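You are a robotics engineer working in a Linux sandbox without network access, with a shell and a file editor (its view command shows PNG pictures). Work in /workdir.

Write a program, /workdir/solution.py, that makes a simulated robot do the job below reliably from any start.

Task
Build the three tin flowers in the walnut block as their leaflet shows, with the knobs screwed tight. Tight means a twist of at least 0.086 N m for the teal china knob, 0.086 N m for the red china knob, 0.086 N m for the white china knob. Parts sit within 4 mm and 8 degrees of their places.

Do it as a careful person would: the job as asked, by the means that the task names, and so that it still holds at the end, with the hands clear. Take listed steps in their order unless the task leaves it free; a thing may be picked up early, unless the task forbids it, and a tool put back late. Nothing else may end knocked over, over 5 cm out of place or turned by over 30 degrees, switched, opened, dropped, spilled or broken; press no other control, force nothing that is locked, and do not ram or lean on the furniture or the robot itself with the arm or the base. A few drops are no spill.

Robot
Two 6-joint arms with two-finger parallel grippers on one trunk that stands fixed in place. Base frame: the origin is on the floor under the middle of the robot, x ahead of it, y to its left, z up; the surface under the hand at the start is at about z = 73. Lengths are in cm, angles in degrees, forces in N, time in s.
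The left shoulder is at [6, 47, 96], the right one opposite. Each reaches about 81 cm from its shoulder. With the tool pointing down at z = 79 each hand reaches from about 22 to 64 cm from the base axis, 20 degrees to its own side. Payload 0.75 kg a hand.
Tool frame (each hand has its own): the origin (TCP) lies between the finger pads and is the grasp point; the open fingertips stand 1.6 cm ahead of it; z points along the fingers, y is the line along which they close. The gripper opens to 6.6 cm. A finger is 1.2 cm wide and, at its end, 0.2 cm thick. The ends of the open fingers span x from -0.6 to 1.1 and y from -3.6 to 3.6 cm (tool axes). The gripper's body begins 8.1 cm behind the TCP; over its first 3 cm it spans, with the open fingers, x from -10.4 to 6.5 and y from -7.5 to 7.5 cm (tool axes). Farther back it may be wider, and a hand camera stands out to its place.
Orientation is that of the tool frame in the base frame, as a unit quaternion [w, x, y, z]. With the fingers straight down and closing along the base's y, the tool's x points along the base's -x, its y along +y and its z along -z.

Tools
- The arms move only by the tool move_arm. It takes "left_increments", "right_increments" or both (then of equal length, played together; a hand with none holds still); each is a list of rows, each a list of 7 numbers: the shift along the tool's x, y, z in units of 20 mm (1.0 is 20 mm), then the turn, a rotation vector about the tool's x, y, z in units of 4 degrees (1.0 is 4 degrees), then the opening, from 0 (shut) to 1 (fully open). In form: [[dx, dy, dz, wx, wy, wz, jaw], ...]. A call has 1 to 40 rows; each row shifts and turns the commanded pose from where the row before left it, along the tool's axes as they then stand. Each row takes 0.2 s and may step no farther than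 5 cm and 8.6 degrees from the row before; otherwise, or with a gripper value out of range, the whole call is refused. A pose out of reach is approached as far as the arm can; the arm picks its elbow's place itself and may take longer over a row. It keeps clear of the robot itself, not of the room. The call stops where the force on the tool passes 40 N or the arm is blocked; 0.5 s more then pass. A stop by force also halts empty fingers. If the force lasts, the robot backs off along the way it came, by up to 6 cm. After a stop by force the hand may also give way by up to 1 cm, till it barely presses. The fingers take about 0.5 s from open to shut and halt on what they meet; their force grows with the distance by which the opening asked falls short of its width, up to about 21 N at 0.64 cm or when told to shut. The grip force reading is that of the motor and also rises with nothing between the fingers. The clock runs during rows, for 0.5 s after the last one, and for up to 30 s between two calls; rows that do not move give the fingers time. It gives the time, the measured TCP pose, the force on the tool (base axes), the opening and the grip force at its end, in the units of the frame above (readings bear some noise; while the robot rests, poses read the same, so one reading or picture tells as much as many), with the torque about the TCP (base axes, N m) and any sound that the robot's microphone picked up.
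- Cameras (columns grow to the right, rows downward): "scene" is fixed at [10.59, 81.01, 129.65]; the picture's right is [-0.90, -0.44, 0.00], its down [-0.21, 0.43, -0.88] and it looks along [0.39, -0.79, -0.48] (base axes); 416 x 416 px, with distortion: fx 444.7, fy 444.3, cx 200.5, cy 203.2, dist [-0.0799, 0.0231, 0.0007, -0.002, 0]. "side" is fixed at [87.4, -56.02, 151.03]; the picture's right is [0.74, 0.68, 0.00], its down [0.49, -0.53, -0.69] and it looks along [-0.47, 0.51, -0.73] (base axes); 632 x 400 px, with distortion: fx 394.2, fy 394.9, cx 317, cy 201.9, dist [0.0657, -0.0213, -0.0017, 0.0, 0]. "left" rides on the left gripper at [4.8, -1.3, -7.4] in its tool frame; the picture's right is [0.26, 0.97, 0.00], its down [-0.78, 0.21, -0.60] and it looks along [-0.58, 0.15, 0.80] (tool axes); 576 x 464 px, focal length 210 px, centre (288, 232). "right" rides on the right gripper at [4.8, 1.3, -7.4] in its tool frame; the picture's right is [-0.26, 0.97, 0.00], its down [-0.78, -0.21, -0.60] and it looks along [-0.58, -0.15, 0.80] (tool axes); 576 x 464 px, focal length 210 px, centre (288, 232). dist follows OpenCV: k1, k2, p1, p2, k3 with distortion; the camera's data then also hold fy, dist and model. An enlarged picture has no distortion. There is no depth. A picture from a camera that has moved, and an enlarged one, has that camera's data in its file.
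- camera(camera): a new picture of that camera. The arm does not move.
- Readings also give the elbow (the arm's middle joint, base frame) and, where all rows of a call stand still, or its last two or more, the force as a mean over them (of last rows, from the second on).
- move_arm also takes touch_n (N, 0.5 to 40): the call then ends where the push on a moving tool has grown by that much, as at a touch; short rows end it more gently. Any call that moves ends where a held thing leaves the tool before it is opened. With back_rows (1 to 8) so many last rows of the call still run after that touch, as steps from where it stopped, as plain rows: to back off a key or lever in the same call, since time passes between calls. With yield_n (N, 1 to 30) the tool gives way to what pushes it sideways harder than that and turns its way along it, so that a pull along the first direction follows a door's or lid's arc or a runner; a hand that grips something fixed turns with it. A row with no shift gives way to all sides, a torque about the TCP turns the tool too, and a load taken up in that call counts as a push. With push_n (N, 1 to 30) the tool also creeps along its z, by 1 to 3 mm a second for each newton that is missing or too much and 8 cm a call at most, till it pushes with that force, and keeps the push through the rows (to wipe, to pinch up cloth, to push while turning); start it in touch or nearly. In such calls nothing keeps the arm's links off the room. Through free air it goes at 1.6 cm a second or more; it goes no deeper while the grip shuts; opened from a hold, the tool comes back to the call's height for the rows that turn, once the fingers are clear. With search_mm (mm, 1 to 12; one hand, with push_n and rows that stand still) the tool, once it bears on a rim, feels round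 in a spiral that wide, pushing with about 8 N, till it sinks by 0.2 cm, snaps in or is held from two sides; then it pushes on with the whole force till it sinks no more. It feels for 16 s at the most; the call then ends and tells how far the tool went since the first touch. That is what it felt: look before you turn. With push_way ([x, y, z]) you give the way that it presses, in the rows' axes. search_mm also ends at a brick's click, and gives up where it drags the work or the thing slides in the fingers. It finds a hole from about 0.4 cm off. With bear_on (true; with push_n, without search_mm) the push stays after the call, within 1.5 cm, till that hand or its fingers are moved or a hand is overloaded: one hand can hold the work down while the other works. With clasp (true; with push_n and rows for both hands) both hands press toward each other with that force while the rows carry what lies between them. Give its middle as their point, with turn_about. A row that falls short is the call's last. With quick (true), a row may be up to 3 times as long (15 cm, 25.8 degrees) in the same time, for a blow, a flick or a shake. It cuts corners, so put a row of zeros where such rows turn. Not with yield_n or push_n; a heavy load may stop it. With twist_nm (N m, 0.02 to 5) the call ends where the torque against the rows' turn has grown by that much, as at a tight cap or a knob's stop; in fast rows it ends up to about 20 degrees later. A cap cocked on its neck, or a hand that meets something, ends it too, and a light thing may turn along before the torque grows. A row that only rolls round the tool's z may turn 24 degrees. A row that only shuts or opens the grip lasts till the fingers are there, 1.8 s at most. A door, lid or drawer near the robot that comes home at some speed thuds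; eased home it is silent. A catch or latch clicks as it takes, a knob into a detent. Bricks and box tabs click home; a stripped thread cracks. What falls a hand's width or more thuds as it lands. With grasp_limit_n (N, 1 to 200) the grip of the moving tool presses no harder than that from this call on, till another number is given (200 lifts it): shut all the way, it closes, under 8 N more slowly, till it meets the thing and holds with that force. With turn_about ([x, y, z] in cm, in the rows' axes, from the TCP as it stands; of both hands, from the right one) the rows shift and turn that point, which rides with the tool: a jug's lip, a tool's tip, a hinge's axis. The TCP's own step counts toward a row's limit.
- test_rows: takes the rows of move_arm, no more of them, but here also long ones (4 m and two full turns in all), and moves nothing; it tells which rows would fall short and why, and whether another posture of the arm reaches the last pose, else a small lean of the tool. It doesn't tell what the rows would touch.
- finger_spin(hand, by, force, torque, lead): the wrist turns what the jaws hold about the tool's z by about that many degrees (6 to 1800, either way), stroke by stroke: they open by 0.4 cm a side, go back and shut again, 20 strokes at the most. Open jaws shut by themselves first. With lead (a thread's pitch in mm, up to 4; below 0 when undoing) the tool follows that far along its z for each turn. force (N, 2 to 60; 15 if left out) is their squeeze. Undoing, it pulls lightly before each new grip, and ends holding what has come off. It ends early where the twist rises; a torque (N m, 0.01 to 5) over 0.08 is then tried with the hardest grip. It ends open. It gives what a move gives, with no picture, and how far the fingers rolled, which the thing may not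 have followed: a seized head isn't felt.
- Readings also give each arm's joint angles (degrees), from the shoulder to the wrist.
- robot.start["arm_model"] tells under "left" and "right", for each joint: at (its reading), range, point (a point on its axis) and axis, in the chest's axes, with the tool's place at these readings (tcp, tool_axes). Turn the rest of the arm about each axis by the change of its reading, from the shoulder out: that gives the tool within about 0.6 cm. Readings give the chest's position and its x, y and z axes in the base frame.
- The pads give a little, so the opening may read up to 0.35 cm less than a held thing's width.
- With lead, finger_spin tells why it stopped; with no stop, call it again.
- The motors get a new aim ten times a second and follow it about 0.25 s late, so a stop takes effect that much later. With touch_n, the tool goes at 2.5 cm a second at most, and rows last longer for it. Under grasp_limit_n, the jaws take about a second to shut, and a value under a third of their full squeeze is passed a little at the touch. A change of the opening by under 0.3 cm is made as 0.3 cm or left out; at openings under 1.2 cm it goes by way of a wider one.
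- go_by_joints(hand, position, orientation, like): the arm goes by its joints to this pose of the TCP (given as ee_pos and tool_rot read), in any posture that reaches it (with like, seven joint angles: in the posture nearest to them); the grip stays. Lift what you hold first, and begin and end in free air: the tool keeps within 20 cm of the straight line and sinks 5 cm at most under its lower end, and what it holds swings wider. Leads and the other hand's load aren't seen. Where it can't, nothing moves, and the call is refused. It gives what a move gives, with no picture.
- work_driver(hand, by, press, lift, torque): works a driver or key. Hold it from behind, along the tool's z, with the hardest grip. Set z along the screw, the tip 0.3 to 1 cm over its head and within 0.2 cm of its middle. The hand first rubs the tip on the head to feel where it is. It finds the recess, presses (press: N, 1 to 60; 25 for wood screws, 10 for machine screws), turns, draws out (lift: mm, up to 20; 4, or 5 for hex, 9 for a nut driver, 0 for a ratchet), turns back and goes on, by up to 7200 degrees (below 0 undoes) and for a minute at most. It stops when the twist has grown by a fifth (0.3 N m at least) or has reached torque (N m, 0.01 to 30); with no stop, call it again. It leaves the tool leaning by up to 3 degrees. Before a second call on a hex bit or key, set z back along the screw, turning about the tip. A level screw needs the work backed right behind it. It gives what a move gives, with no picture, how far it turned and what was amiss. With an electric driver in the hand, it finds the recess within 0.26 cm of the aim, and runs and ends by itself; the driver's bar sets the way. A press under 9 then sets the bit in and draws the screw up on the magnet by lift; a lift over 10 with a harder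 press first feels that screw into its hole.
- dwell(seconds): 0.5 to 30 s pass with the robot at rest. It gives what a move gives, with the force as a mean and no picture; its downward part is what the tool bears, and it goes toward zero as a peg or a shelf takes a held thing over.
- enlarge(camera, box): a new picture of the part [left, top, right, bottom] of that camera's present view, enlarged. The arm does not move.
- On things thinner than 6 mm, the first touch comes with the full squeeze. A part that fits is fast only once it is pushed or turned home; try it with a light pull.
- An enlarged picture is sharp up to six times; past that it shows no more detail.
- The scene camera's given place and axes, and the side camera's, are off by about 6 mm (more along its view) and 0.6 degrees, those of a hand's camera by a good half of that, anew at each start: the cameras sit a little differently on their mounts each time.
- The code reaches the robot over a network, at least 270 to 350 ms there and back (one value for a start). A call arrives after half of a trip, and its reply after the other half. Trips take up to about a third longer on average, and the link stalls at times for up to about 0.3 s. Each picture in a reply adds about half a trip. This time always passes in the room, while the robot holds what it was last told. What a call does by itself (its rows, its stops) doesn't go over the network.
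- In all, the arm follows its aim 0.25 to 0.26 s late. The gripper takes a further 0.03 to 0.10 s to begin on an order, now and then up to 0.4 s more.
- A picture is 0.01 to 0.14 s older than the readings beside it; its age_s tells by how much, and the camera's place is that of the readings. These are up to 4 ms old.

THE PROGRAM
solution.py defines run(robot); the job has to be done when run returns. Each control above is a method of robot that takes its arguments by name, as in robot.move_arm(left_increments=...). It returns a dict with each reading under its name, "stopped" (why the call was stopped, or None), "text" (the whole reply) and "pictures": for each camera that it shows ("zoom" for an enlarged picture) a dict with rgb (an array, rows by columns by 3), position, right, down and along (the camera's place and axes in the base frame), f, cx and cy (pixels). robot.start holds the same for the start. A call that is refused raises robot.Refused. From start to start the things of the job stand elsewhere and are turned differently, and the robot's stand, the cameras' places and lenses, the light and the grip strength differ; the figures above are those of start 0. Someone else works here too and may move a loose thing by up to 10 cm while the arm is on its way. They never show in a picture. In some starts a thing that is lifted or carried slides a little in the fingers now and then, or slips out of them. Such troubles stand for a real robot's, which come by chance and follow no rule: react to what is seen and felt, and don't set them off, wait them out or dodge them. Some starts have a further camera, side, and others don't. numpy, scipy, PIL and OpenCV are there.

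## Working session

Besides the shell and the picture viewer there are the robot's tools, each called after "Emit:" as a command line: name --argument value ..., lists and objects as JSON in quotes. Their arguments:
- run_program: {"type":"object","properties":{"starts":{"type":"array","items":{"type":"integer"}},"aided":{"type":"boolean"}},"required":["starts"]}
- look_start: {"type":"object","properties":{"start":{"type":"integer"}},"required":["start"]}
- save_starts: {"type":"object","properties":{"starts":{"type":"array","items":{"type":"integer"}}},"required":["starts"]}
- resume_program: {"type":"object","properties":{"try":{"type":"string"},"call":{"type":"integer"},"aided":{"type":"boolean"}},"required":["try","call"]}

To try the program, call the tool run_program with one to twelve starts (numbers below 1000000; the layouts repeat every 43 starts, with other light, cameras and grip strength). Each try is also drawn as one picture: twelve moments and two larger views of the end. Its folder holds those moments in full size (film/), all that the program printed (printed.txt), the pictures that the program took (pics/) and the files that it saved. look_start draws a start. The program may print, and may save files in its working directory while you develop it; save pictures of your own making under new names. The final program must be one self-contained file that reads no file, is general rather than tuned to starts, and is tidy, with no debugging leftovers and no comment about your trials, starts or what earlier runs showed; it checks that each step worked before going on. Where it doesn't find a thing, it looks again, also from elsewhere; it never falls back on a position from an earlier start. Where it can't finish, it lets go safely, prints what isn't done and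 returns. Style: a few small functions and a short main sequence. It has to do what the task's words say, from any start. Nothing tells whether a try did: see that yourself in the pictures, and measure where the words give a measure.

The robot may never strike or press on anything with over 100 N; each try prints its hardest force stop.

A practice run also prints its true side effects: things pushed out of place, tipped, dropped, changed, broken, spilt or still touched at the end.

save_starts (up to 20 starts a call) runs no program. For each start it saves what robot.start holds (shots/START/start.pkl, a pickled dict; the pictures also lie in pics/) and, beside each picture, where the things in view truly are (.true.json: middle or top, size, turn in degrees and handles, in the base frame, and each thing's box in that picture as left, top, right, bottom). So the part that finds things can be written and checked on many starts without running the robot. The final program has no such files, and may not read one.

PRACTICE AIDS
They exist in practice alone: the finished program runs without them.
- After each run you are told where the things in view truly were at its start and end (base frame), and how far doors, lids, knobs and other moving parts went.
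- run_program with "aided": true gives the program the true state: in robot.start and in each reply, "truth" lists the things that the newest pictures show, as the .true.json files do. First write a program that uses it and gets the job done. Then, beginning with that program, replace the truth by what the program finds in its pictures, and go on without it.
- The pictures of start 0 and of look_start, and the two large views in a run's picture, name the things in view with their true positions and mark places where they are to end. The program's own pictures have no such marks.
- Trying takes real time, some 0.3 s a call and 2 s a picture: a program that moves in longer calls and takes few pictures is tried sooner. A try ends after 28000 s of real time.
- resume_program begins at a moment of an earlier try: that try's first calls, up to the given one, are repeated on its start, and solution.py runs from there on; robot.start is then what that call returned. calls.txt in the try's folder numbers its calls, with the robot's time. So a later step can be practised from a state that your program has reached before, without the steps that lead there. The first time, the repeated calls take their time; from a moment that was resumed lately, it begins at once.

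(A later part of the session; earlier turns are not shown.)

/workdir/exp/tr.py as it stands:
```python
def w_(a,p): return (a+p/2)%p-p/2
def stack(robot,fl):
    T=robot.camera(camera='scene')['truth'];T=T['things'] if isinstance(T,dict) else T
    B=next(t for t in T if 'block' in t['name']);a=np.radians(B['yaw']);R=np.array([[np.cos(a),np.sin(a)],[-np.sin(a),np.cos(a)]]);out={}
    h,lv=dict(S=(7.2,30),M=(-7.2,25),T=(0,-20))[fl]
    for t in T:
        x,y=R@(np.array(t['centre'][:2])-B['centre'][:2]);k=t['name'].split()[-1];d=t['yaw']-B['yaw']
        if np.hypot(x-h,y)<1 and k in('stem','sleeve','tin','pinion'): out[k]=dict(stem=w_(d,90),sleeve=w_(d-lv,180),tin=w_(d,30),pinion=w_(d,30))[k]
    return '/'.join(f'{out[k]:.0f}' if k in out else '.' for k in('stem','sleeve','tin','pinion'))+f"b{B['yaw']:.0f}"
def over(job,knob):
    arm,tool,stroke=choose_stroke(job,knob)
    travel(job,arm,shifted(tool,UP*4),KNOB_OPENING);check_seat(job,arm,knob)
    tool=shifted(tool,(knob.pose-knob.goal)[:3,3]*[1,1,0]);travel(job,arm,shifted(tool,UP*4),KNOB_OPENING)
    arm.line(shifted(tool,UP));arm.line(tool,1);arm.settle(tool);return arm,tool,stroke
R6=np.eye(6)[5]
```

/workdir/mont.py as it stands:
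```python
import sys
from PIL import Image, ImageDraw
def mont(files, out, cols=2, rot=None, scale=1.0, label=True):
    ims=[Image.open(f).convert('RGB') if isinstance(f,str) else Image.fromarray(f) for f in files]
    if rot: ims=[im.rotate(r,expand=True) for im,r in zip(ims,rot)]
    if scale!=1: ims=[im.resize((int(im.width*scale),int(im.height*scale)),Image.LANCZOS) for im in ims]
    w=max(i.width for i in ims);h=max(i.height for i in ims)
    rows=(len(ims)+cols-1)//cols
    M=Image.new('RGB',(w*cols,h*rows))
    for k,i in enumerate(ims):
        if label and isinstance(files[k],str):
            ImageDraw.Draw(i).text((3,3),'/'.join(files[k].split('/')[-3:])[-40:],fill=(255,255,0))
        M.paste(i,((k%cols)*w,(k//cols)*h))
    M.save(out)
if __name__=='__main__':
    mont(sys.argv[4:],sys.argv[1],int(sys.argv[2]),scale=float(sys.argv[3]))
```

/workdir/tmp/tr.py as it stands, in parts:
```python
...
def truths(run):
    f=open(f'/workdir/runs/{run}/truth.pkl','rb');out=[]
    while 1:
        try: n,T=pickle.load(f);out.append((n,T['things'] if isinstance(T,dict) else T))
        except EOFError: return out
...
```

```bash
cd /workdir/runs; sed -n '/checkpoint white knob/,$p' 027_start19/log.txt | cut -c1-230 | head -60; grep -h -B3 "sits .* knob" 027_start*/log.txt | grep -B2 -A1 "home" | grep "engage\|sits" | cut -c1-90 | paste - - | cut -c1-150
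```

```text
[928] == checkpoint white knob cpu 162 t 1876.7 
[928] fetch teal knob ((left True inf) (right True 0.09)) (0.00 0.05) 
[928] pick teal knob right [ -8.21 -20.84  -0.03] tilt 0.02 lean -7.50 az 135 
[930]    seen 0.87 d[ 0.05  0.   -0.  ] r[ 0.  -0.  -0.2]  #96
[936]    at [0.09 0.04 0.06] 
[938]    width 2.48 
[940]    refit teal knob 0.83 d[ 0.08  0.1  -0.01] r[-0.1 -0.1  0. ]  #97
[940]    seat 0.07 release 0.00 heading -59.14 
[942]    refit teal knob 0.84 d[-0.03 -0.05 -0.01] r[-0.  -0.   0.3]  #98
[942]    refit middle stem 0.75 d[ 0.  0. -0.] r[ 0.1  0.1 -0. ]  #99
[949]    engage [-0.03 -0.01  0.48] [-0.11  0.11 -0.22] (-5.70 -7.60 -0.60) 2.48 
[952]    refit teal knob 0.87 d[ 0.01  0.03 -0.01] r[-0.1  0.   0.3]  #100
[952]    refit middle stem 0.43 d[-0.01  0.    0.  ] r[-2.6  0.  -0. ]  #101
[958] TROUBLE the hand does not get to its place ((right [ 57.15  52.17  35.87  10.73  89.78 115.39] 2.48)) 
[959] set down teal knob [ -7.8 -21.6   0. ] 0.00 0.04 
[1063] surveyed block [-10.44  -2.66  -0.01] -89.09 missing () tilted () 
[1063] fetch teal knob ((left True inf) (right True 0.07)) (0.00 0.03) 
[1063] pick teal knob right [ -7.94 -21.71  -0.02] tilt 0.02 lean -7.50 az 240 
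[1065]    seen 0.87 d[ 0.04  0.01 -0.  ] r[0.  0.  0.1]  #102
[1067]    at [-0.03 -0.04 -0.12] 
[1069]    width 2.48 
[1071]    refit teal knob 0.87 d[-0.09 -0.06  0.01] r[-0.1  0.1 -0.3]  #103
[1071]    seat 0.28 release 0.00 heading -103.99 
[1073]    refit teal knob 0.80 d[ 0.03  0.02 -0.17] r[ 1.1 -1.1 -3.4]  #104
[1073]    refit middle stem 0.30 d[-0. -0. -0.] r[-0.6 -0.3  0. ]  #105
[1073] TROUBLE the middle stem is not where it should be ((right [ 57.85  35.67  63.21   6.91  76.06 159.18] 2.48)) 
[1074] set down teal knob [ -7.8 -21.6   0. ] 0.00 0.03 
[1181] surveyed block [-10.43  -2.69  -0.  ] -89.09 missing () tilted () 
[1181] fetch teal knob ((left True inf) (right True 0.07)) (0.00 0.03) 
[1181] pick teal knob right [ -8.12 -21.61  -0.  ] tilt 0.01 lean -7.50 az 0 
[1183]    seen 0.87 d[ 0.08  0.01 -0.01] r[-0.   0.  -0.2]  #106
[1186]    at [-0.01  0.03  0.04] 
[1188]    width 2.48 
[1190]    refit teal knob 0.85 d[-0.06  0.05 -0.02] r[0.  0.1 0.2]  #107
[1190]    seat 0.03 release 0.00 heading -149.41 
[1193]    refit teal knob 0.78 d[-0.03 -0.03 -0.01] r[-0.   0.  -0.2]  #108
[1193]    refit middle stem 0.38 d[ 0. -0. -0.] r[-0.1 -0.1  0. ]  #109
[1199]    engage [-0.01 -0.02  0.35] [ 0.15  0.2  -0.03] (13.10 24.80 10.60) 2.48 
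[1202]    refit teal knob 0.79 d[-0.03 -0.01  0.01] r[-0.1 -0.2 -0.1]  #110
[1202]    refit middle stem 0.39 d[-0. -0. -0.] r[-0.1 -0.2 -0. ]  #111
[1209]    engage [-0.01  0.01  0.28] [-0.03 -0.02 -0.03] (4.00 9.00 4.30) 2.48 
[1212]    refit teal knob 0.78 d[0.   0.03 0.  ] r[-0.   0.  -0.1]  #112
[1212]    refit middle stem 0.36 d[ 0. -0. -0.] r[-0.2 -0.  -0. ]  #113
[1219]    engage [ 0.   -0.01  0.36] [ 0.13  0.27 -0.04] (6.70 11.30 8.20) 2.48 
[1222]    refit teal knob 0.75 d[ 0.02  0.01 -0.01] r[-0.   0.1 -0. ]  #114
[1222]    refit middle stem 0.42 d[ 0. -0.  0.] r[ 0.1 -0.  -0. ]  #115
[1229]    engage [0.01 0.02 0.36] [ 0.1   0.24 -0.06] (-13.50 -24.10 0.30) 2.48 
[1230] TROUBLE the teal knob does not go on ((right [  61.28   48.97   41.04    0.47   84.8  -150.93] 2.48)) 
[1231] set down teal knob [ -7.8 -21.6   0. ] 0.00 0.05 
[1345] surveyed block [-10.44  -3.23  -0.  ] -89.06 missing () tilted () 
[1345] fetch teal knob ((left True inf) (right True 0.27)) (0.01 0.13) 
[1345] pick teal knob right [ -7.86 -21.65  -0.01] tilt 0.02 lean -7.50 az 90 
[1347]    seen 0.86 d[ 0.04  0.01 -0.  ] r[0.  0.  0.7]  #116
[1353]    at [-0.08  0.   -0.02] 
[1355]    width 2.48 
[1357]    refit teal knob 0.80 d[-0.2   0.09 -0.03] r[ 0.1  0.  -0.3]  #117
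[1357]    seat 0.28 release 0.00 heading -178.85 
[1359]    refit teal knob 0.84 d[-0.03  0.17  0.03] r[ 0.   0.1 -0.7]  #118
[1359]    refit middle stem 0.32 d[-0.01 -0.01  0.  ] r[-2.9 -3.8  0. ]  #119
[1365] TROUBLE the hand does not get to its place ((right [  61.73   64.6    14.79   -1.8   103.82 -122.67] 2.48)) 
[679]    engage [0.01 0.   0.68] [ 0.08  0.13 -0.41] (-1.30 -3.70 3.40) 2.48 	[683]    sits white knob 0.90 (0.02 0)  #98
[787]    engage [ 0.01 -0.04  0.79] [ 0.15  0.11 -0.46] (7.30 18.30 8.50) 2.48 	[791]    sits teal knob 0.88 (0.01 0)  #105
[858]    engage [-0.12 -0.03  0.45] [ 0.01 -0.07 -0.62] (0.70 -0.70 0.70) 2.48 	[862]    sits red knob 0.88 (-0.09 0)  #112
[669]    engage [ 0.   -0.05  0.48] [ 0.03  0.04 -0.42] (-1.00 0.60 3.70) 2.51 	[673]    sits white knob 0.92 (0.09 0)  #99
[771]    engage [ 0.04 -0.03  0.56] [ 0.12  0.15 -0.38] (9.10 16.70 5.50) 2.48 	[775]    sits teal knob 0.82 (0.00 0)  #106
[840]    engage [0.04 0.03 0.55] [ 0.07  0.05 -0.52] (-6.70 -11.30 -5.10) 2.48 	[844]    sits red knob 0.85 (-0.06 0)  #113
[838]    engage [-0.05  0.    0.39] [-0.07  0.08 -0.49] (-4.70 -6.10 2.40) 2.48 	[842]    sits white knob 0.92 (-0.00 0)  #93
[1488]    engage [-0.05 -0.02  0.48] [-0.04  0.04 -0.52] (-6.90 -9.70 -2.90) 2.51 	[1492]    sits teal knob 0.49 False  #124
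[792]    engage [-0.03  0.02  0.67] [ 0.03  0.1  -0.4 ] (-5.90 -7.70 1.60) 2.51 	[796]    sits white knob 0.93 (0.06 0)  #94
[897]    engage [-0.02 -0.03  0.31] [ 0.01  0.2  -0.45] (3.20 4.40 2.40) 2.48 	[901]    sits teal knob 0.95 (0.05 0)  #101
[958]    engage [ 0.01 -0.01  0.68] [ 0.04  0.06 -0.47] (-6.00 -10.60 -4.00) 2.48 	[962]    sits red knob 0.89 (-0.06 0)  #108
[537]    engage [0.03 0.03 0.68] [ 0.03  0.13 -0.34] (5.90 12.50 4.50) 2.50 	[541]    sits white knob 0.91 (0.09 0)  #91
[775]    engage [0.01 0.05 0.56] [ 0.13  0.08 -0.5 ] (-1.00 -2.90 0.30) 2.50 	[779]    sits teal knob 0.89 (0.04 0)  #100
[837]    engage [0.02 0.04 0.49] [-0.09  0.09 -0.45] (-3.70 -6.80 -1.90) 2.50 	[841]    sits red knob 0.85 (-0.07 0)  #107
[675]    engage [ 0.01 -0.03  0.49] [ 0.03  0.02 -0.98] (6.10 -27.60 3.80) 2.49 	[679]    sits white knob 0.79 (-0.08 0)  #96
[783]    engage [-0.01 -0.18 -0.04] [-0.02  0.16 -0.39] (10.50 18.70 7.20) 2.49 	[787]    sits teal knob 0.93 (0.16 0)  #103
[845]    engage [0.05 0.   0.49] [ 0.07  0.01 -0.52] (3.80 7.30 4.50) 2.49 	[849]    sits red knob 0.88 (0.05 0)  #110
[956]    engage [-0.01  0.    0.53] [ 0.02  0.02 -0.52] (-8.40 -10.50 -2.40) 2.51 	[960]    sits white knob 0.93 (0.02 0)  #111
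[1061]    engage [0.01 0.02 0.49] [ 0.03  0.12 -0.31] (-12.50 -25.50 -3.50) 2.51 	[1065]    sits teal knob 0.89 (0.06 0)  #118
[1133]    engage [-0.02  0.05  0.44] [-0.02  0.03 -0.62] (-4.50 -6.00 -2.80) 2.51 	[1137]    sits red knob 0.84 (-0.10 0)  #127
[708]    engage [-0.04 -0.02  0.52] [ 0.02  0.05 -0.49] (0.20 1.20 1.00) 2.51 	[712]    sits white knob 0.92 (0.07 0)  #101
[816]    engage [0.19 0.17 0.83] [ 0.03 -0.05 -0.66] (3.70 12.90 3.20) 2.51 	[820]    sits teal knob 0.87 (-0.00 0)  #108
[885]    engage [0.01 0.01 0.49] [ 0.12  0.15 -0.46] (-0.90 -1.10 0.50) 2.51 	[889]    sits red knob 0.86 (-0.01 0)  #115
[610]    engage [-0.02 -0.01  0.37] [ 0.08  0.11 -0.54] (7.60 9.20 4.60) 2.49 	[614]    sits white knob 0.93 (0.03 0)  #102
[722]    engage [-0.01  0.    0.57] [ 0.15  0.38 -0.41] (0.40 -2.80 0.70) 2.49 	[726]    sits teal knob 0.84 (0.00 0)  #109
[783]    engage [ 0.05 -0.03  0.64] [-0.07 -0.05 -0.57] (7.40 12.70 3.90) 2.49 	[787]    sits red knob 0.87 (-0.03 0)  #116
```

```bash
cd /workdir/runs/027_start19; python ../../mont.py ../../tmp/m.png 3 0.72 v099.jpg v101.jpg v105.jpg v109.jpg v119.jpg v124.jpg; cd ../../tmp; python - <<'EOF'
from tr import *
last=None
for n,T in truths('027_start19'):
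    if 925<n<1500:
        s=[(t['name'][:9],t['centre'],t['yaw'],t['tilt']) for t in T if 'middle stem' in t['name'] or 'block' in t['name'] or 'copper' in t['name']]
        if s!=last and len(s)==3: print(n,s);last=s
EOF
```

```text
928 [('walnut bl', [33.6, -2.7, 76.1], -89.0, 0), ('middle st', [33.5, 4.5, 81.3], -89.0, 0), ('copper ta', [33.5, 4.6, 85.0], -174.0, 0)]
952 [('walnut bl', [33.6, -2.7, 76.1], -89.0, 0), ('middle st', [35.5, 0.7, 84.8], -88.0, 1), ('copper ta', [35.5, 0.9, 88.8], -175.0, 14)]
966 [('walnut bl', [33.6, -2.7, 76.1], -89.0, 0), ('middle st', [33.5, 4.6, 81.3], -89.0, 0), ('copper ta', [33.4, 4.5, 85.0], -175.0, 0)]
1202 [('walnut bl', [33.6, -2.7, 76.1], -89.0, 0), ('middle st', [33.5, 4.5, 81.3], -89.0, 0), ('copper ta', [33.4, 4.5, 85.0], -175.0, 0)]
1373 [('walnut bl', [33.6, -2.7, 76.1], -89.0, 0), ('middle st', [33.5, 4.6, 81.3], -89.0, 0), ('copper ta', [33.4, 4.6, 85.0], -175.0, 0)]
1492 [('walnut bl', [33.6, -2.7, 76.1], -89.0, 0), ('middle st', [33.5, 4.6, 81.3], -89.0, 0), ('copper ta', [33.5, 4.6, 85.0], -175.0, 2)]
```

View /workdir/tmp/m.png

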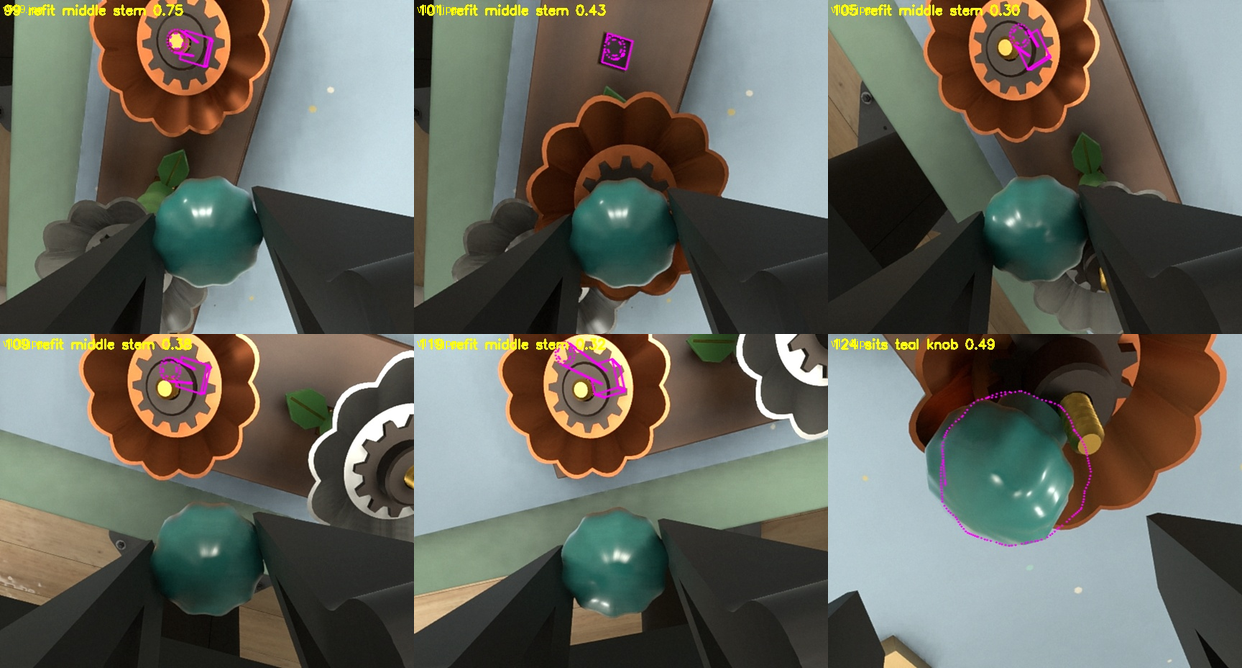

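```bash
cd /workdir/runs; for s in 6 2 ; do echo "=== $s"; grep -B7 "TROUBLE" 027_start$s/log.txt | grep -v "fetch" | cut -c1-200; done; echo; grep -h -B2 -A6 "adjust" 027_start{4,8}/log.txt | cut -c1-150
```

```text
=== 6
[186]    seen 0.81 d[0.01 0.   0.  ] r[0.  0.2 0.2]  #13
[190]    at [ 0.01  0.01 -0.15] 
[192]    width 0.49 
[194]    refit short stem 0.54 d[-0.04  0.24 -0.  ] r[-0.7  1.4 -1.6]  #14
[194]    seat 0.19 release 0.00 heading 137.50 
[196]    refit short stem 0.46 d[-0.1  -0.15  0.02] r[ 0.7 -1.1  0.6]  #15
[196]    refit block 0.78 d[-0.04  0.02 -0.  ] r[0.  0.  0.1]  #16
[202] TROUBLE the hand does not get to its place ((left [-67.98  55.69  45.63   7.65  66.77 153.25] 0.51)) 
--
[626]    home [0.05 0.08 0.15] (2.10 5.70 1.30) 1.49 [ 61.63  41.48  65.49   3.38  58.83 -20.11] 
[629]    sits middle flower's pinion 0.80 (0.10 -0.85)  #89
[629] == checkpoint middle flower's pinion cpu 137 t 1284.5 
[629] pick tall flower's pinion right [ 17.36 -24.47  -0.47] tilt 30.95 lean 30.00 az 195 
[631]    seen 0.83 d[0.06 0.01 0.03] r[-0.1  0.5 -0.5]  #90
[634]    at [ 0.01  0.   -0.02] 
[635] TROUBLE stopped in row 1 (right hand): the force on the tool passed its limit at 40 N (the readings are from after the stop); the commanded pose is now the measured one ((right [25.68 60.18 49.7
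--
[734]    refit tall flower's pinion 0.44 d[-0.04  0.06 -0.02] r[-1.5 -1.1  0.1]  #96
[734]    refit tall stem 0.78 d[ 0. -0. -0.] r[ 0.2 -0.   0. ]  #97
[739]    engage [0.03 0.02 0.5 ] [ 0.15  0.13 -0.18] (0.30 -1.10 0.40) 1.46 
[742]    refit tall flower's pinion 0.45 d[ 0.03 -0.02  0.  ] r[-0.  -0.  -0.1]  #98
[742]    refit tall stem 0.77 d[-0.  0. -0.] r[ 0.2  0.  -0. ]  #99
[745]    engage [0.04 0.01 0.35] [ 0.02  0.03 -0.38] (-2.00 -6.50 0.50) 1.46 
[748]    refit tall flower's pinion 0.38 d[0.07 0.09 0.04] r[-2.9  0.2 -6.2]  #100
[748] TROUBLE the tall flower's pinion is not where it should be ((right [  74.07   15.95   92.73  -23.72   61.85 -114.34] 1.46)) 
--
[849]    engage [-0.03  0.04  0.42] [-0.05  0.02 -0.86] (-2.80 -3.50 -2.20) 1.51 
[850]    home [0.03 0.09 0.02] (-3.50 -4.50 -2.10) 1.51 [ 56.57  35.72  68.61   6.85  74.87 -81.04] 
[853]    sits tall flower's pinion 0.82 (-0.02 0.23)  #105
[853] == checkpoint tall flower's pinion cpu 177 t 1743.5 
[853] pick white knob right [ 13.1  -10.72  -0.01] tilt 0.01 lean -7.50 az 90 
[856]    seen 0.07 d[-0.05  0.18 -0.  ] r[ 0.   0.  18.5]  #106
[856] TROUBLE the white knob is not where it was ((right [ 36.81  50.98  57.85   2.47  64.96 149.59] 3.81)) 
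=== 2
[139] surveyed block [ 3.5  -0.05 -0.01] -90.02 missing () tilted () 
[139] == checkpoint survey cpu 36 t 205.6 
[139] pick short flower's leaf sleeve left [-10.41   2.08  -0.03] tilt 0.12 lean 0.00 az 0 
[141]    seen 0.10 d[ 0.31 -0.21  0.  ] r[ 0.   0.  -5.5]  #1
[141] TROUBLE the short flower's leaf sleeve is not where it was ((left [-66.23  48.9   61.43   1.25  69.15 -85.9 ] 2.79)) 
--
[613]    seen 0.82 d[-0.09  0.03  0.  ] r[ 0.  -0.   4.2]  #76
[619]    at [ 0.01  0.02 -0.09] 
[621]    width 1.46 
[623]    refit middle flower's pinion 0.87 d[-0.03 -0.04  0.03] r[0.1 0.1 0.4]  #77
[623]    seat 2.07 release 0.00 heading -164.84 
[625]    refit middle flower's pinion 0.80 d[0.04 0.1  0.01] r[-0.1 -0.   0.3]  #78
[625]    refit middle stem 0.85 d[ 0. -0.  0.] r[0. 0. 0.]  #79
[630] TROUBLE stopped in row 4 (right hand): the force on the tool passed its limit at 40 N (the readings are from after the stop); the commanded pose is now the measured one ((right [  63.05   52.3  

[485]    home [0.08 0.02 0.26] (-5.30 -17.10 -4.70) 1.48 [ 71.7   52.31  44.84 -21.96  82.04 -87.45] 
[488]    sits middle flower's pinion 0.91 (0.19 -5.16)  #80
[488] adjust middle flower's pinion (2.66 2.66) 
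[490]    sits middle flower's pinion 0.87 (0.18 -5.14)  #81
[496]    at [ 0.07 -0.11 -0.31] 
[498]    width 1.48 
[499]    home [-0.17  0.04  0.29] (-4.30 -8.10 -0.10) 1.48 [64.88 48.77 50.89 -5.44 74.14 50.65] 
[502]    sits middle flower's pinion 0.87 (0.19 -8.18)  #82
[502] adjust middle flower's pinion (2.65 2.53) 
[504]    sits middle flower's pinion 0.85 (0.24 -8.26)  #83
[510]    at [-0.02  0.12  0.31] 
[512]    width 1.45 
[513]    home [-0.04  0.14  0.37] (-2.80 -5.10 0.70) 1.45 [ 60.67  52.14  43.7    7.79  80.76 -75.45] 
[516]    sits middle flower's pinion 0.86 (0.21 -0.23)  #84
[516] == checkpoint middle flower's pinion cpu 117 t 1075.3 
--
[330]    home [0.36 0.25 0.45] (-1.80 -2.10 2.10) 1.49 [ 62.63  33.86  95.42 -47.25  31.65  68.87] 
[333]    sits tall flower's leaf sleeve 0.83 (0.15 -22.06)  #44
[333] adjust tall flower's leaf sleeve (2.04 1.08) 
[335]    sits tall flower's leaf sleeve 0.79 (0.15 -22.15)  #45
[341]    at [0.17 0.01 0.07] 
[343]    width 1.49 
[344]    home [0.04 0.01 0.25] (-6.80 -10.10 -0.50) 1.49 [ 56.16  31.66  98.18 -16.52  20.75  27.29] 
[347]    sits tall flower's leaf sleeve 0.80 (0.13 -0.26)  #46
[347] == checkpoint tall flower's leaf sleeve cpu 70 t 702.9 
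--
[388]    home [ 0.06 -0.11  0.62] (-0.30 -0.10 -1.50) 1.70 [ -55.72   44.83   56.09   -5.09   65.77 -155.62] 
[391]    sits tall flower's spindle 0.73 (0.29 0)  #56
[391] adjust tall flower's spindle (0.18 0.00) 
[394]    sits tall flower's spindle 0.73 (0.20 0)  #57
[400]    at [-0.12 -0.16 -0.13] 
[402]    width 1.70 
[403]    home [-0.02  0.02  0.25] (-13.40 -19.20 -0.40) 1.70 [ 54.4   42.66  59.27  -1.18  78.1  -63.2 ] 
[406]    sits tall flower's spindle 0.74 (0.22 0)  #58
[406] == checkpoint tall flower's spindle cpu 76 t 833.0 
```

```bash
cd /workdir/runs/027_start6; grep -n "" log.txt | sed -n '/pick short stem/,+12p' | cut -c1-170 | head -34;  sed -n '/^\[7[0-3][0-9]\]/p' log.txt | cut -c1-170; python ../../mont.py ../../tmp/m.png 3 0.72 v013.jpg v014.jpg v015.jpg v090.jpg v095.jpg v096.jpg; cd ../../tmp; python - <<'EOF'
from tr import *
for n,T in truths('027_start6'):
    for t in T:
        if 180<n<215 and 'short stem' in t['name'] or 725<n<750 and 'pinion' in t['name'] and t['centre'][2]>76: print(n,t['name'],t['centre'],t['yaw'],t['tilt'])
EOF
```

```text
23:[184] pick short stem left [12.01 18.01 -0.  ] tilt 0.01 lean -15.00 az 315 
24:[186]    seen 0.81 d[0.01 0.   0.  ] r[0.  0.2 0.2]  #13
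25:[190]    at [ 0.01  0.01 -0.15] 
26:[192]    width 0.49 
27:[194]    refit short stem 0.54 d[-0.04  0.24 -0.  ] r[-0.7  1.4 -1.6]  #14
28:[194]    seat 0.19 release 0.00 heading 137.50 
29:[196]    refit short stem 0.46 d[-0.1  -0.15  0.02] r[ 0.7 -1.1  0.6]  #15
30:[196]    refit block 0.78 d[-0.04  0.02 -0.  ] r[0.  0.  0.1]  #16
31:[202] TROUBLE the hand does not get to its place ((left [-67.98  55.69  45.63   7.65  66.77 153.25] 0.51)) 
32:[203] set down short stem [12.6 42.  -1.2] 0.00 0.18 
33:[338] surveyed block [-6.3  -2.63 -0.01] -89.43 missing () tilted ((silver tin 29) (tall flower's pinion 31)) 
34:[344] examine silver tin True 28.99 d[-0.03 -0.04  0.  ] r[  -0.4    0.1 -179.9]  #17 #18 #19
35:[350] examine tall flower's pinion True 30.95 d[-0.   -0.01  0.03] r[-0.1  0.2  0.4]  #20 #21 #22
37:[350] pick short stem left [12.24 41.78 -1.16] tilt 0.05 lean -22.50 az 345 
38:[353]    seen 0.86 d[ 0.05 -0.01  0.  ] r[-0.1  0.   0.6]  #23
39:[357]    at [ 0.04 -0.04  0.07] 
40:[359]    width 0.51 
41:[361]    refit short stem 0.80 d[ 0.01 -0.02  0.01] r[ 0.   0.1 -0.1]  #24
42:[361]    seat 0.41 release 0.00 heading 75.74 
43:[363]    refit short stem 0.70 d[-0.  0. -0.] r[ 0.1 -0.1 -0.1]  #25
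44:[363]    refit block 0.84 d[-0.01  0.05 -0.  ] r[-0. -0. -0.]  #26
45:[370]    engage [ 0.12 -0.04  0.61] [-0.05  0.08 -1.  ] (-8.50 14.50 -2.20) 0.51 
46:[371]    home [ 0.02 -0.07  0.46] (-13.80 23.10 -0.70) 0.51 [ -60.38   53.72   52.22  -16.16   57.95 -129.64] 
47:[374]    sits short stem 0.88 (0.09 -0.00)  #27
48:[374] == checkpoint short stem cpu 85 t 731.1 
49:[374] fetch middle stem ((left True 0.00) (right True inf)) (0.00 0.05) 
[715] surveyed block [-6.3  -2.64 -0.  ] -89.46 missing () tilted ((tall flower's pinion 56)) 
[721] examine tall flower's pinion True 29.13 d[ 0.16  0.05 -0.18] r[-15.3  22.6  -7.3]  #91 #92 #93
[721] fetch tall flower's pinion ((left True inf) (right True 6.20) (right False 12.52) (right False 8.81)) (1.20 1.10) 
[721] pick tall flower's pinion right [ 17.49 -24.57  -0.49] tilt 29.13 lean -22.50 az 15 
[723]    seen 0.83 d[ 0.05 -0.01  0.03] r[ 0.1  0.2 -0.2]  #94
[728]    at [-0.    0.04 -0.12] 
[730]    width 1.46 
[732]    refit tall flower's pinion 0.43 d[ 0.24 -0.16 -0.23] r[ 1.1  1.1 15.3]  #95
[732]    seat 3.17 release 1.10 heading -165.39 
[734]    refit tall flower's pinion 0.44 d[-0.04  0.06 -0.02] r[-1.5 -1.1  0.1]  #96
[734]    refit tall stem 0.78 d[ 0. -0. -0.] r[ 0.2 -0.   0. ]  #97
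[739]    engage [0.03 0.02 0.5 ] [ 0.15  0.13 -0.18] (0.30 -1.10 0.40) 1.46 
184 short stem [51.0, 18.0, 78.1] -90.0 0
186 short stem [51.0, 18.0, 78.1] -90.0 0
194 short stem [51.0, 18.0, 78.2] -91.0 2
196 short stem [29.1, -6.5, 82.8] -178.0 4
210 short stem [51.3, 41.7, 76.9] -108.0 0
212 short stem [51.3, 41.7, 76.9] -108.0 0
214 short stem [51.3, 41.7, 76.9] -108.0 0
732 dark pinion [56.8, -24.7, 76.3] -168.0 14
732 dark pinion [32.8, -9.8, 82.0] -114.0 0
732 dark pinion [32.7, 4.6, 85.2] -114.0 0
734 dark pinion [26.5, -4.2, 94.1] -143.0 43
734 dark pinion [32.8, -9.8, 82.0] -114.0 0
734 dark pinion [32.7, 4.6, 85.2] -114.0 0
742 dark pinion [26.5, -4.3, 94.1] -141.0 43
742 dark pinion [32.8, -9.8, 82.0] -114.0 0
742 dark pinion [32.7, 4.6, 85.2] -114.0 0
748 dark pinion [26.5, -4.2, 93.8] -132.0 60
748 dark pinion [32.8, -9.8, 82.0] -114.0 0
748 dark pinion [32.7, 4.6, 85.2] -114.0 0
```

View /workdir/tmp/m.png

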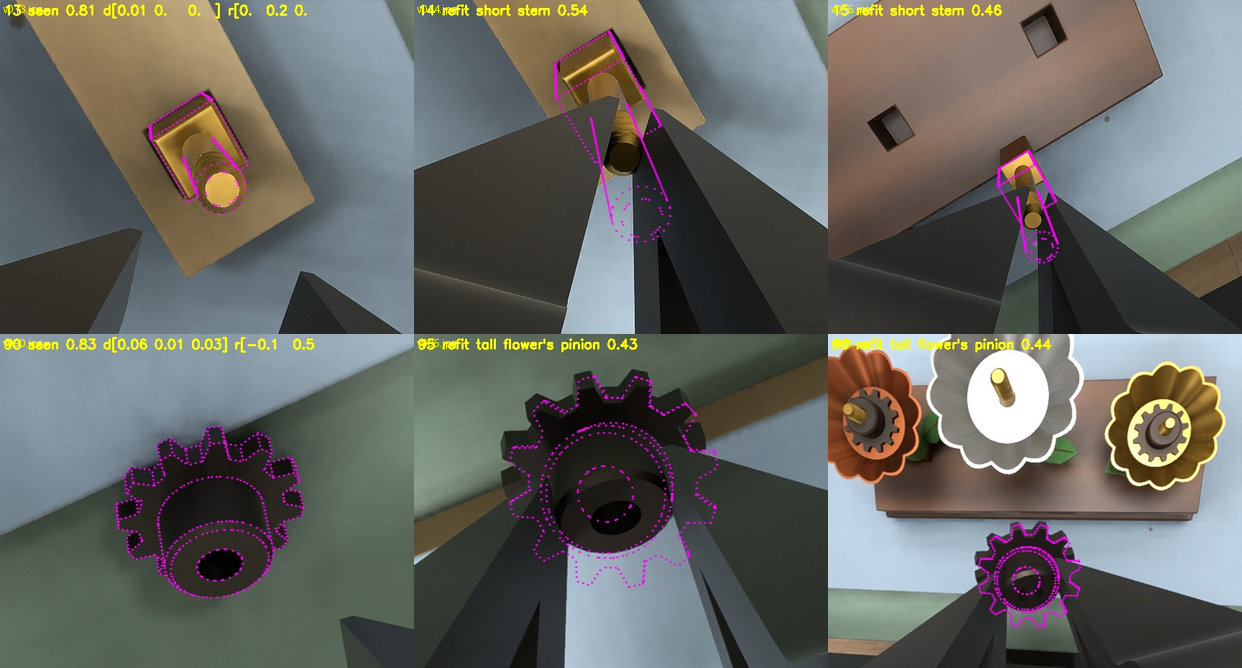

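```bash
cd /workdir/runs; grep -h -B4 "TROUBLE stopped.*force" 027_start*/log.txt | grep -v fetch | sed 's/stopped in row.*measured one//' | cut -c1-200; sed -n '630,637p' 027_start6/calls.txt | cut -c1-300; cat 027_start*/log.txt | grep -A1 "  width" | grep refit | grep -v block | sed 's/.*refit //; s/ d\[.*//' | awk '{print $(NF-1), $NF}' | sort | awk '{a[$1]=a[$1]" "$2} END{for(k in a) print k, a[k]}'
```

```text
[678] pick tall flower's pinion right [ 13.76 -44.48  -1.19] tilt 0.01 lean 7.50 az 300 
[680]    seen 0.80 d[ 0.09 -0.01  0.  ] r[-0.  -0.  -0.1]  #83
[684]    at [-0.   -0.04 -0.1 ] 
[685] TROUBLE  ((right [  1.39  45.62  81.03   4.66  47.24 -16.55] 2.54)) 
--
[623]    refit middle flower's pinion 0.87 d[-0.03 -0.04  0.03] r[0.1 0.1 0.4]  #77
[623]    seat 2.07 release 0.00 heading -164.84 
[625]    refit middle flower's pinion 0.80 d[0.04 0.1  0.01] r[-0.1 -0.   0.3]  #78
[625]    refit middle stem 0.85 d[ 0. -0.  0.] r[0. 0. 0.]  #79
[630] TROUBLE  ((right [  63.05   52.3    37.75   -0.52   88.55 -137.45] 1.49)) 
--
[629] pick tall flower's pinion right [ 17.36 -24.47  -0.47] tilt 30.95 lean 30.00 az 195 
[631]    seen 0.83 d[0.06 0.01 0.03] r[-0.1  0.5 -0.5]  #90
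[634]    at [ 0.01  0.   -0.02] 
[635] TROUBLE  ((right [25.68 60.18 49.7  -5.97 73.82 34.77] 2.00)) 
630 1295.5 s move_arm
631 1295.8 s enlarge
632 1297.8 s move_arm
633 1299.6 s move_arm
634 1301.3 s move_arm
635 1302.4 s move_arm
636 1303.9 s move_arm
637 1305.9 s move_arm
spindle  0.72 0.77 0.81 0.81 0.81 0.82 0.83 0.83 0.83 0.84 0.84 0.84 0.84 0.85 0.85 0.85 0.85 0.85 0.85 0.85 0.86 0.86 0.86 0.87
pinion  0.43 0.79 0.80 0.81 0.81 0.82 0.82 0.82 0.83 0.83 0.83 0.83 0.84 0.84 0.84 0.84 0.84 0.85 0.85 0.85 0.85 0.86 0.86 0.86 0.86 0.87 0.87 0.87 0.87 0.87 0.88 0.88 0.88 0.89 0.91
tin  0.79 0.79 0.80 0.80 0.80 0.80 0.80 0.81 0.81 0.81 0.81 0.82 0.82 0.82 0.82 0.83 0.83 0.83 0.83 0.84 0.84 0.84 0.85 0.85 0.85 0.86 0.86 0.86 0.86 0.86 0.86 0.87
knob  0.73 0.76 0.77 0.77 0.77 0.78 0.78 0.79 0.79 0.79 0.79 0.80 0.80 0.80 0.80 0.80 0.81 0.81 0.81 0.81 0.81 0.82 0.82 0.82 0.82 0.82 0.82 0.83 0.83 0.83 0.84 0.84 0.85 0.85 0.85 0.86 0.87 0.87 0.89 0.92
stem  0.54 0.73 0.74 0.75 0.76 0.77 0.77 0.77 0.78 0.79 0.79 0.79 0.79 0.79 0.80 0.80 0.80 0.80 0.80 0.80 0.81 0.81 0.81 0.81 0.81 0.81 0.82 0.83 0.83 0.84 0.84
sleeve  0.49 0.76 0.76 0.76 0.77 0.77 0.77 0.78 0.78 0.78 0.78 0.79 0.79 0.79 0.79 0.79 0.80 0.80 0.80 0.80 0.80 0.80 0.80 0.80 0.80 0.80 0.80 0.80 0.80 0.81 0.81 0.81 0.81 0.81 0.81 0.81 0.81 0.81 0.81 0.82 0.82 0.82 0.83 0.84 0.84
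```

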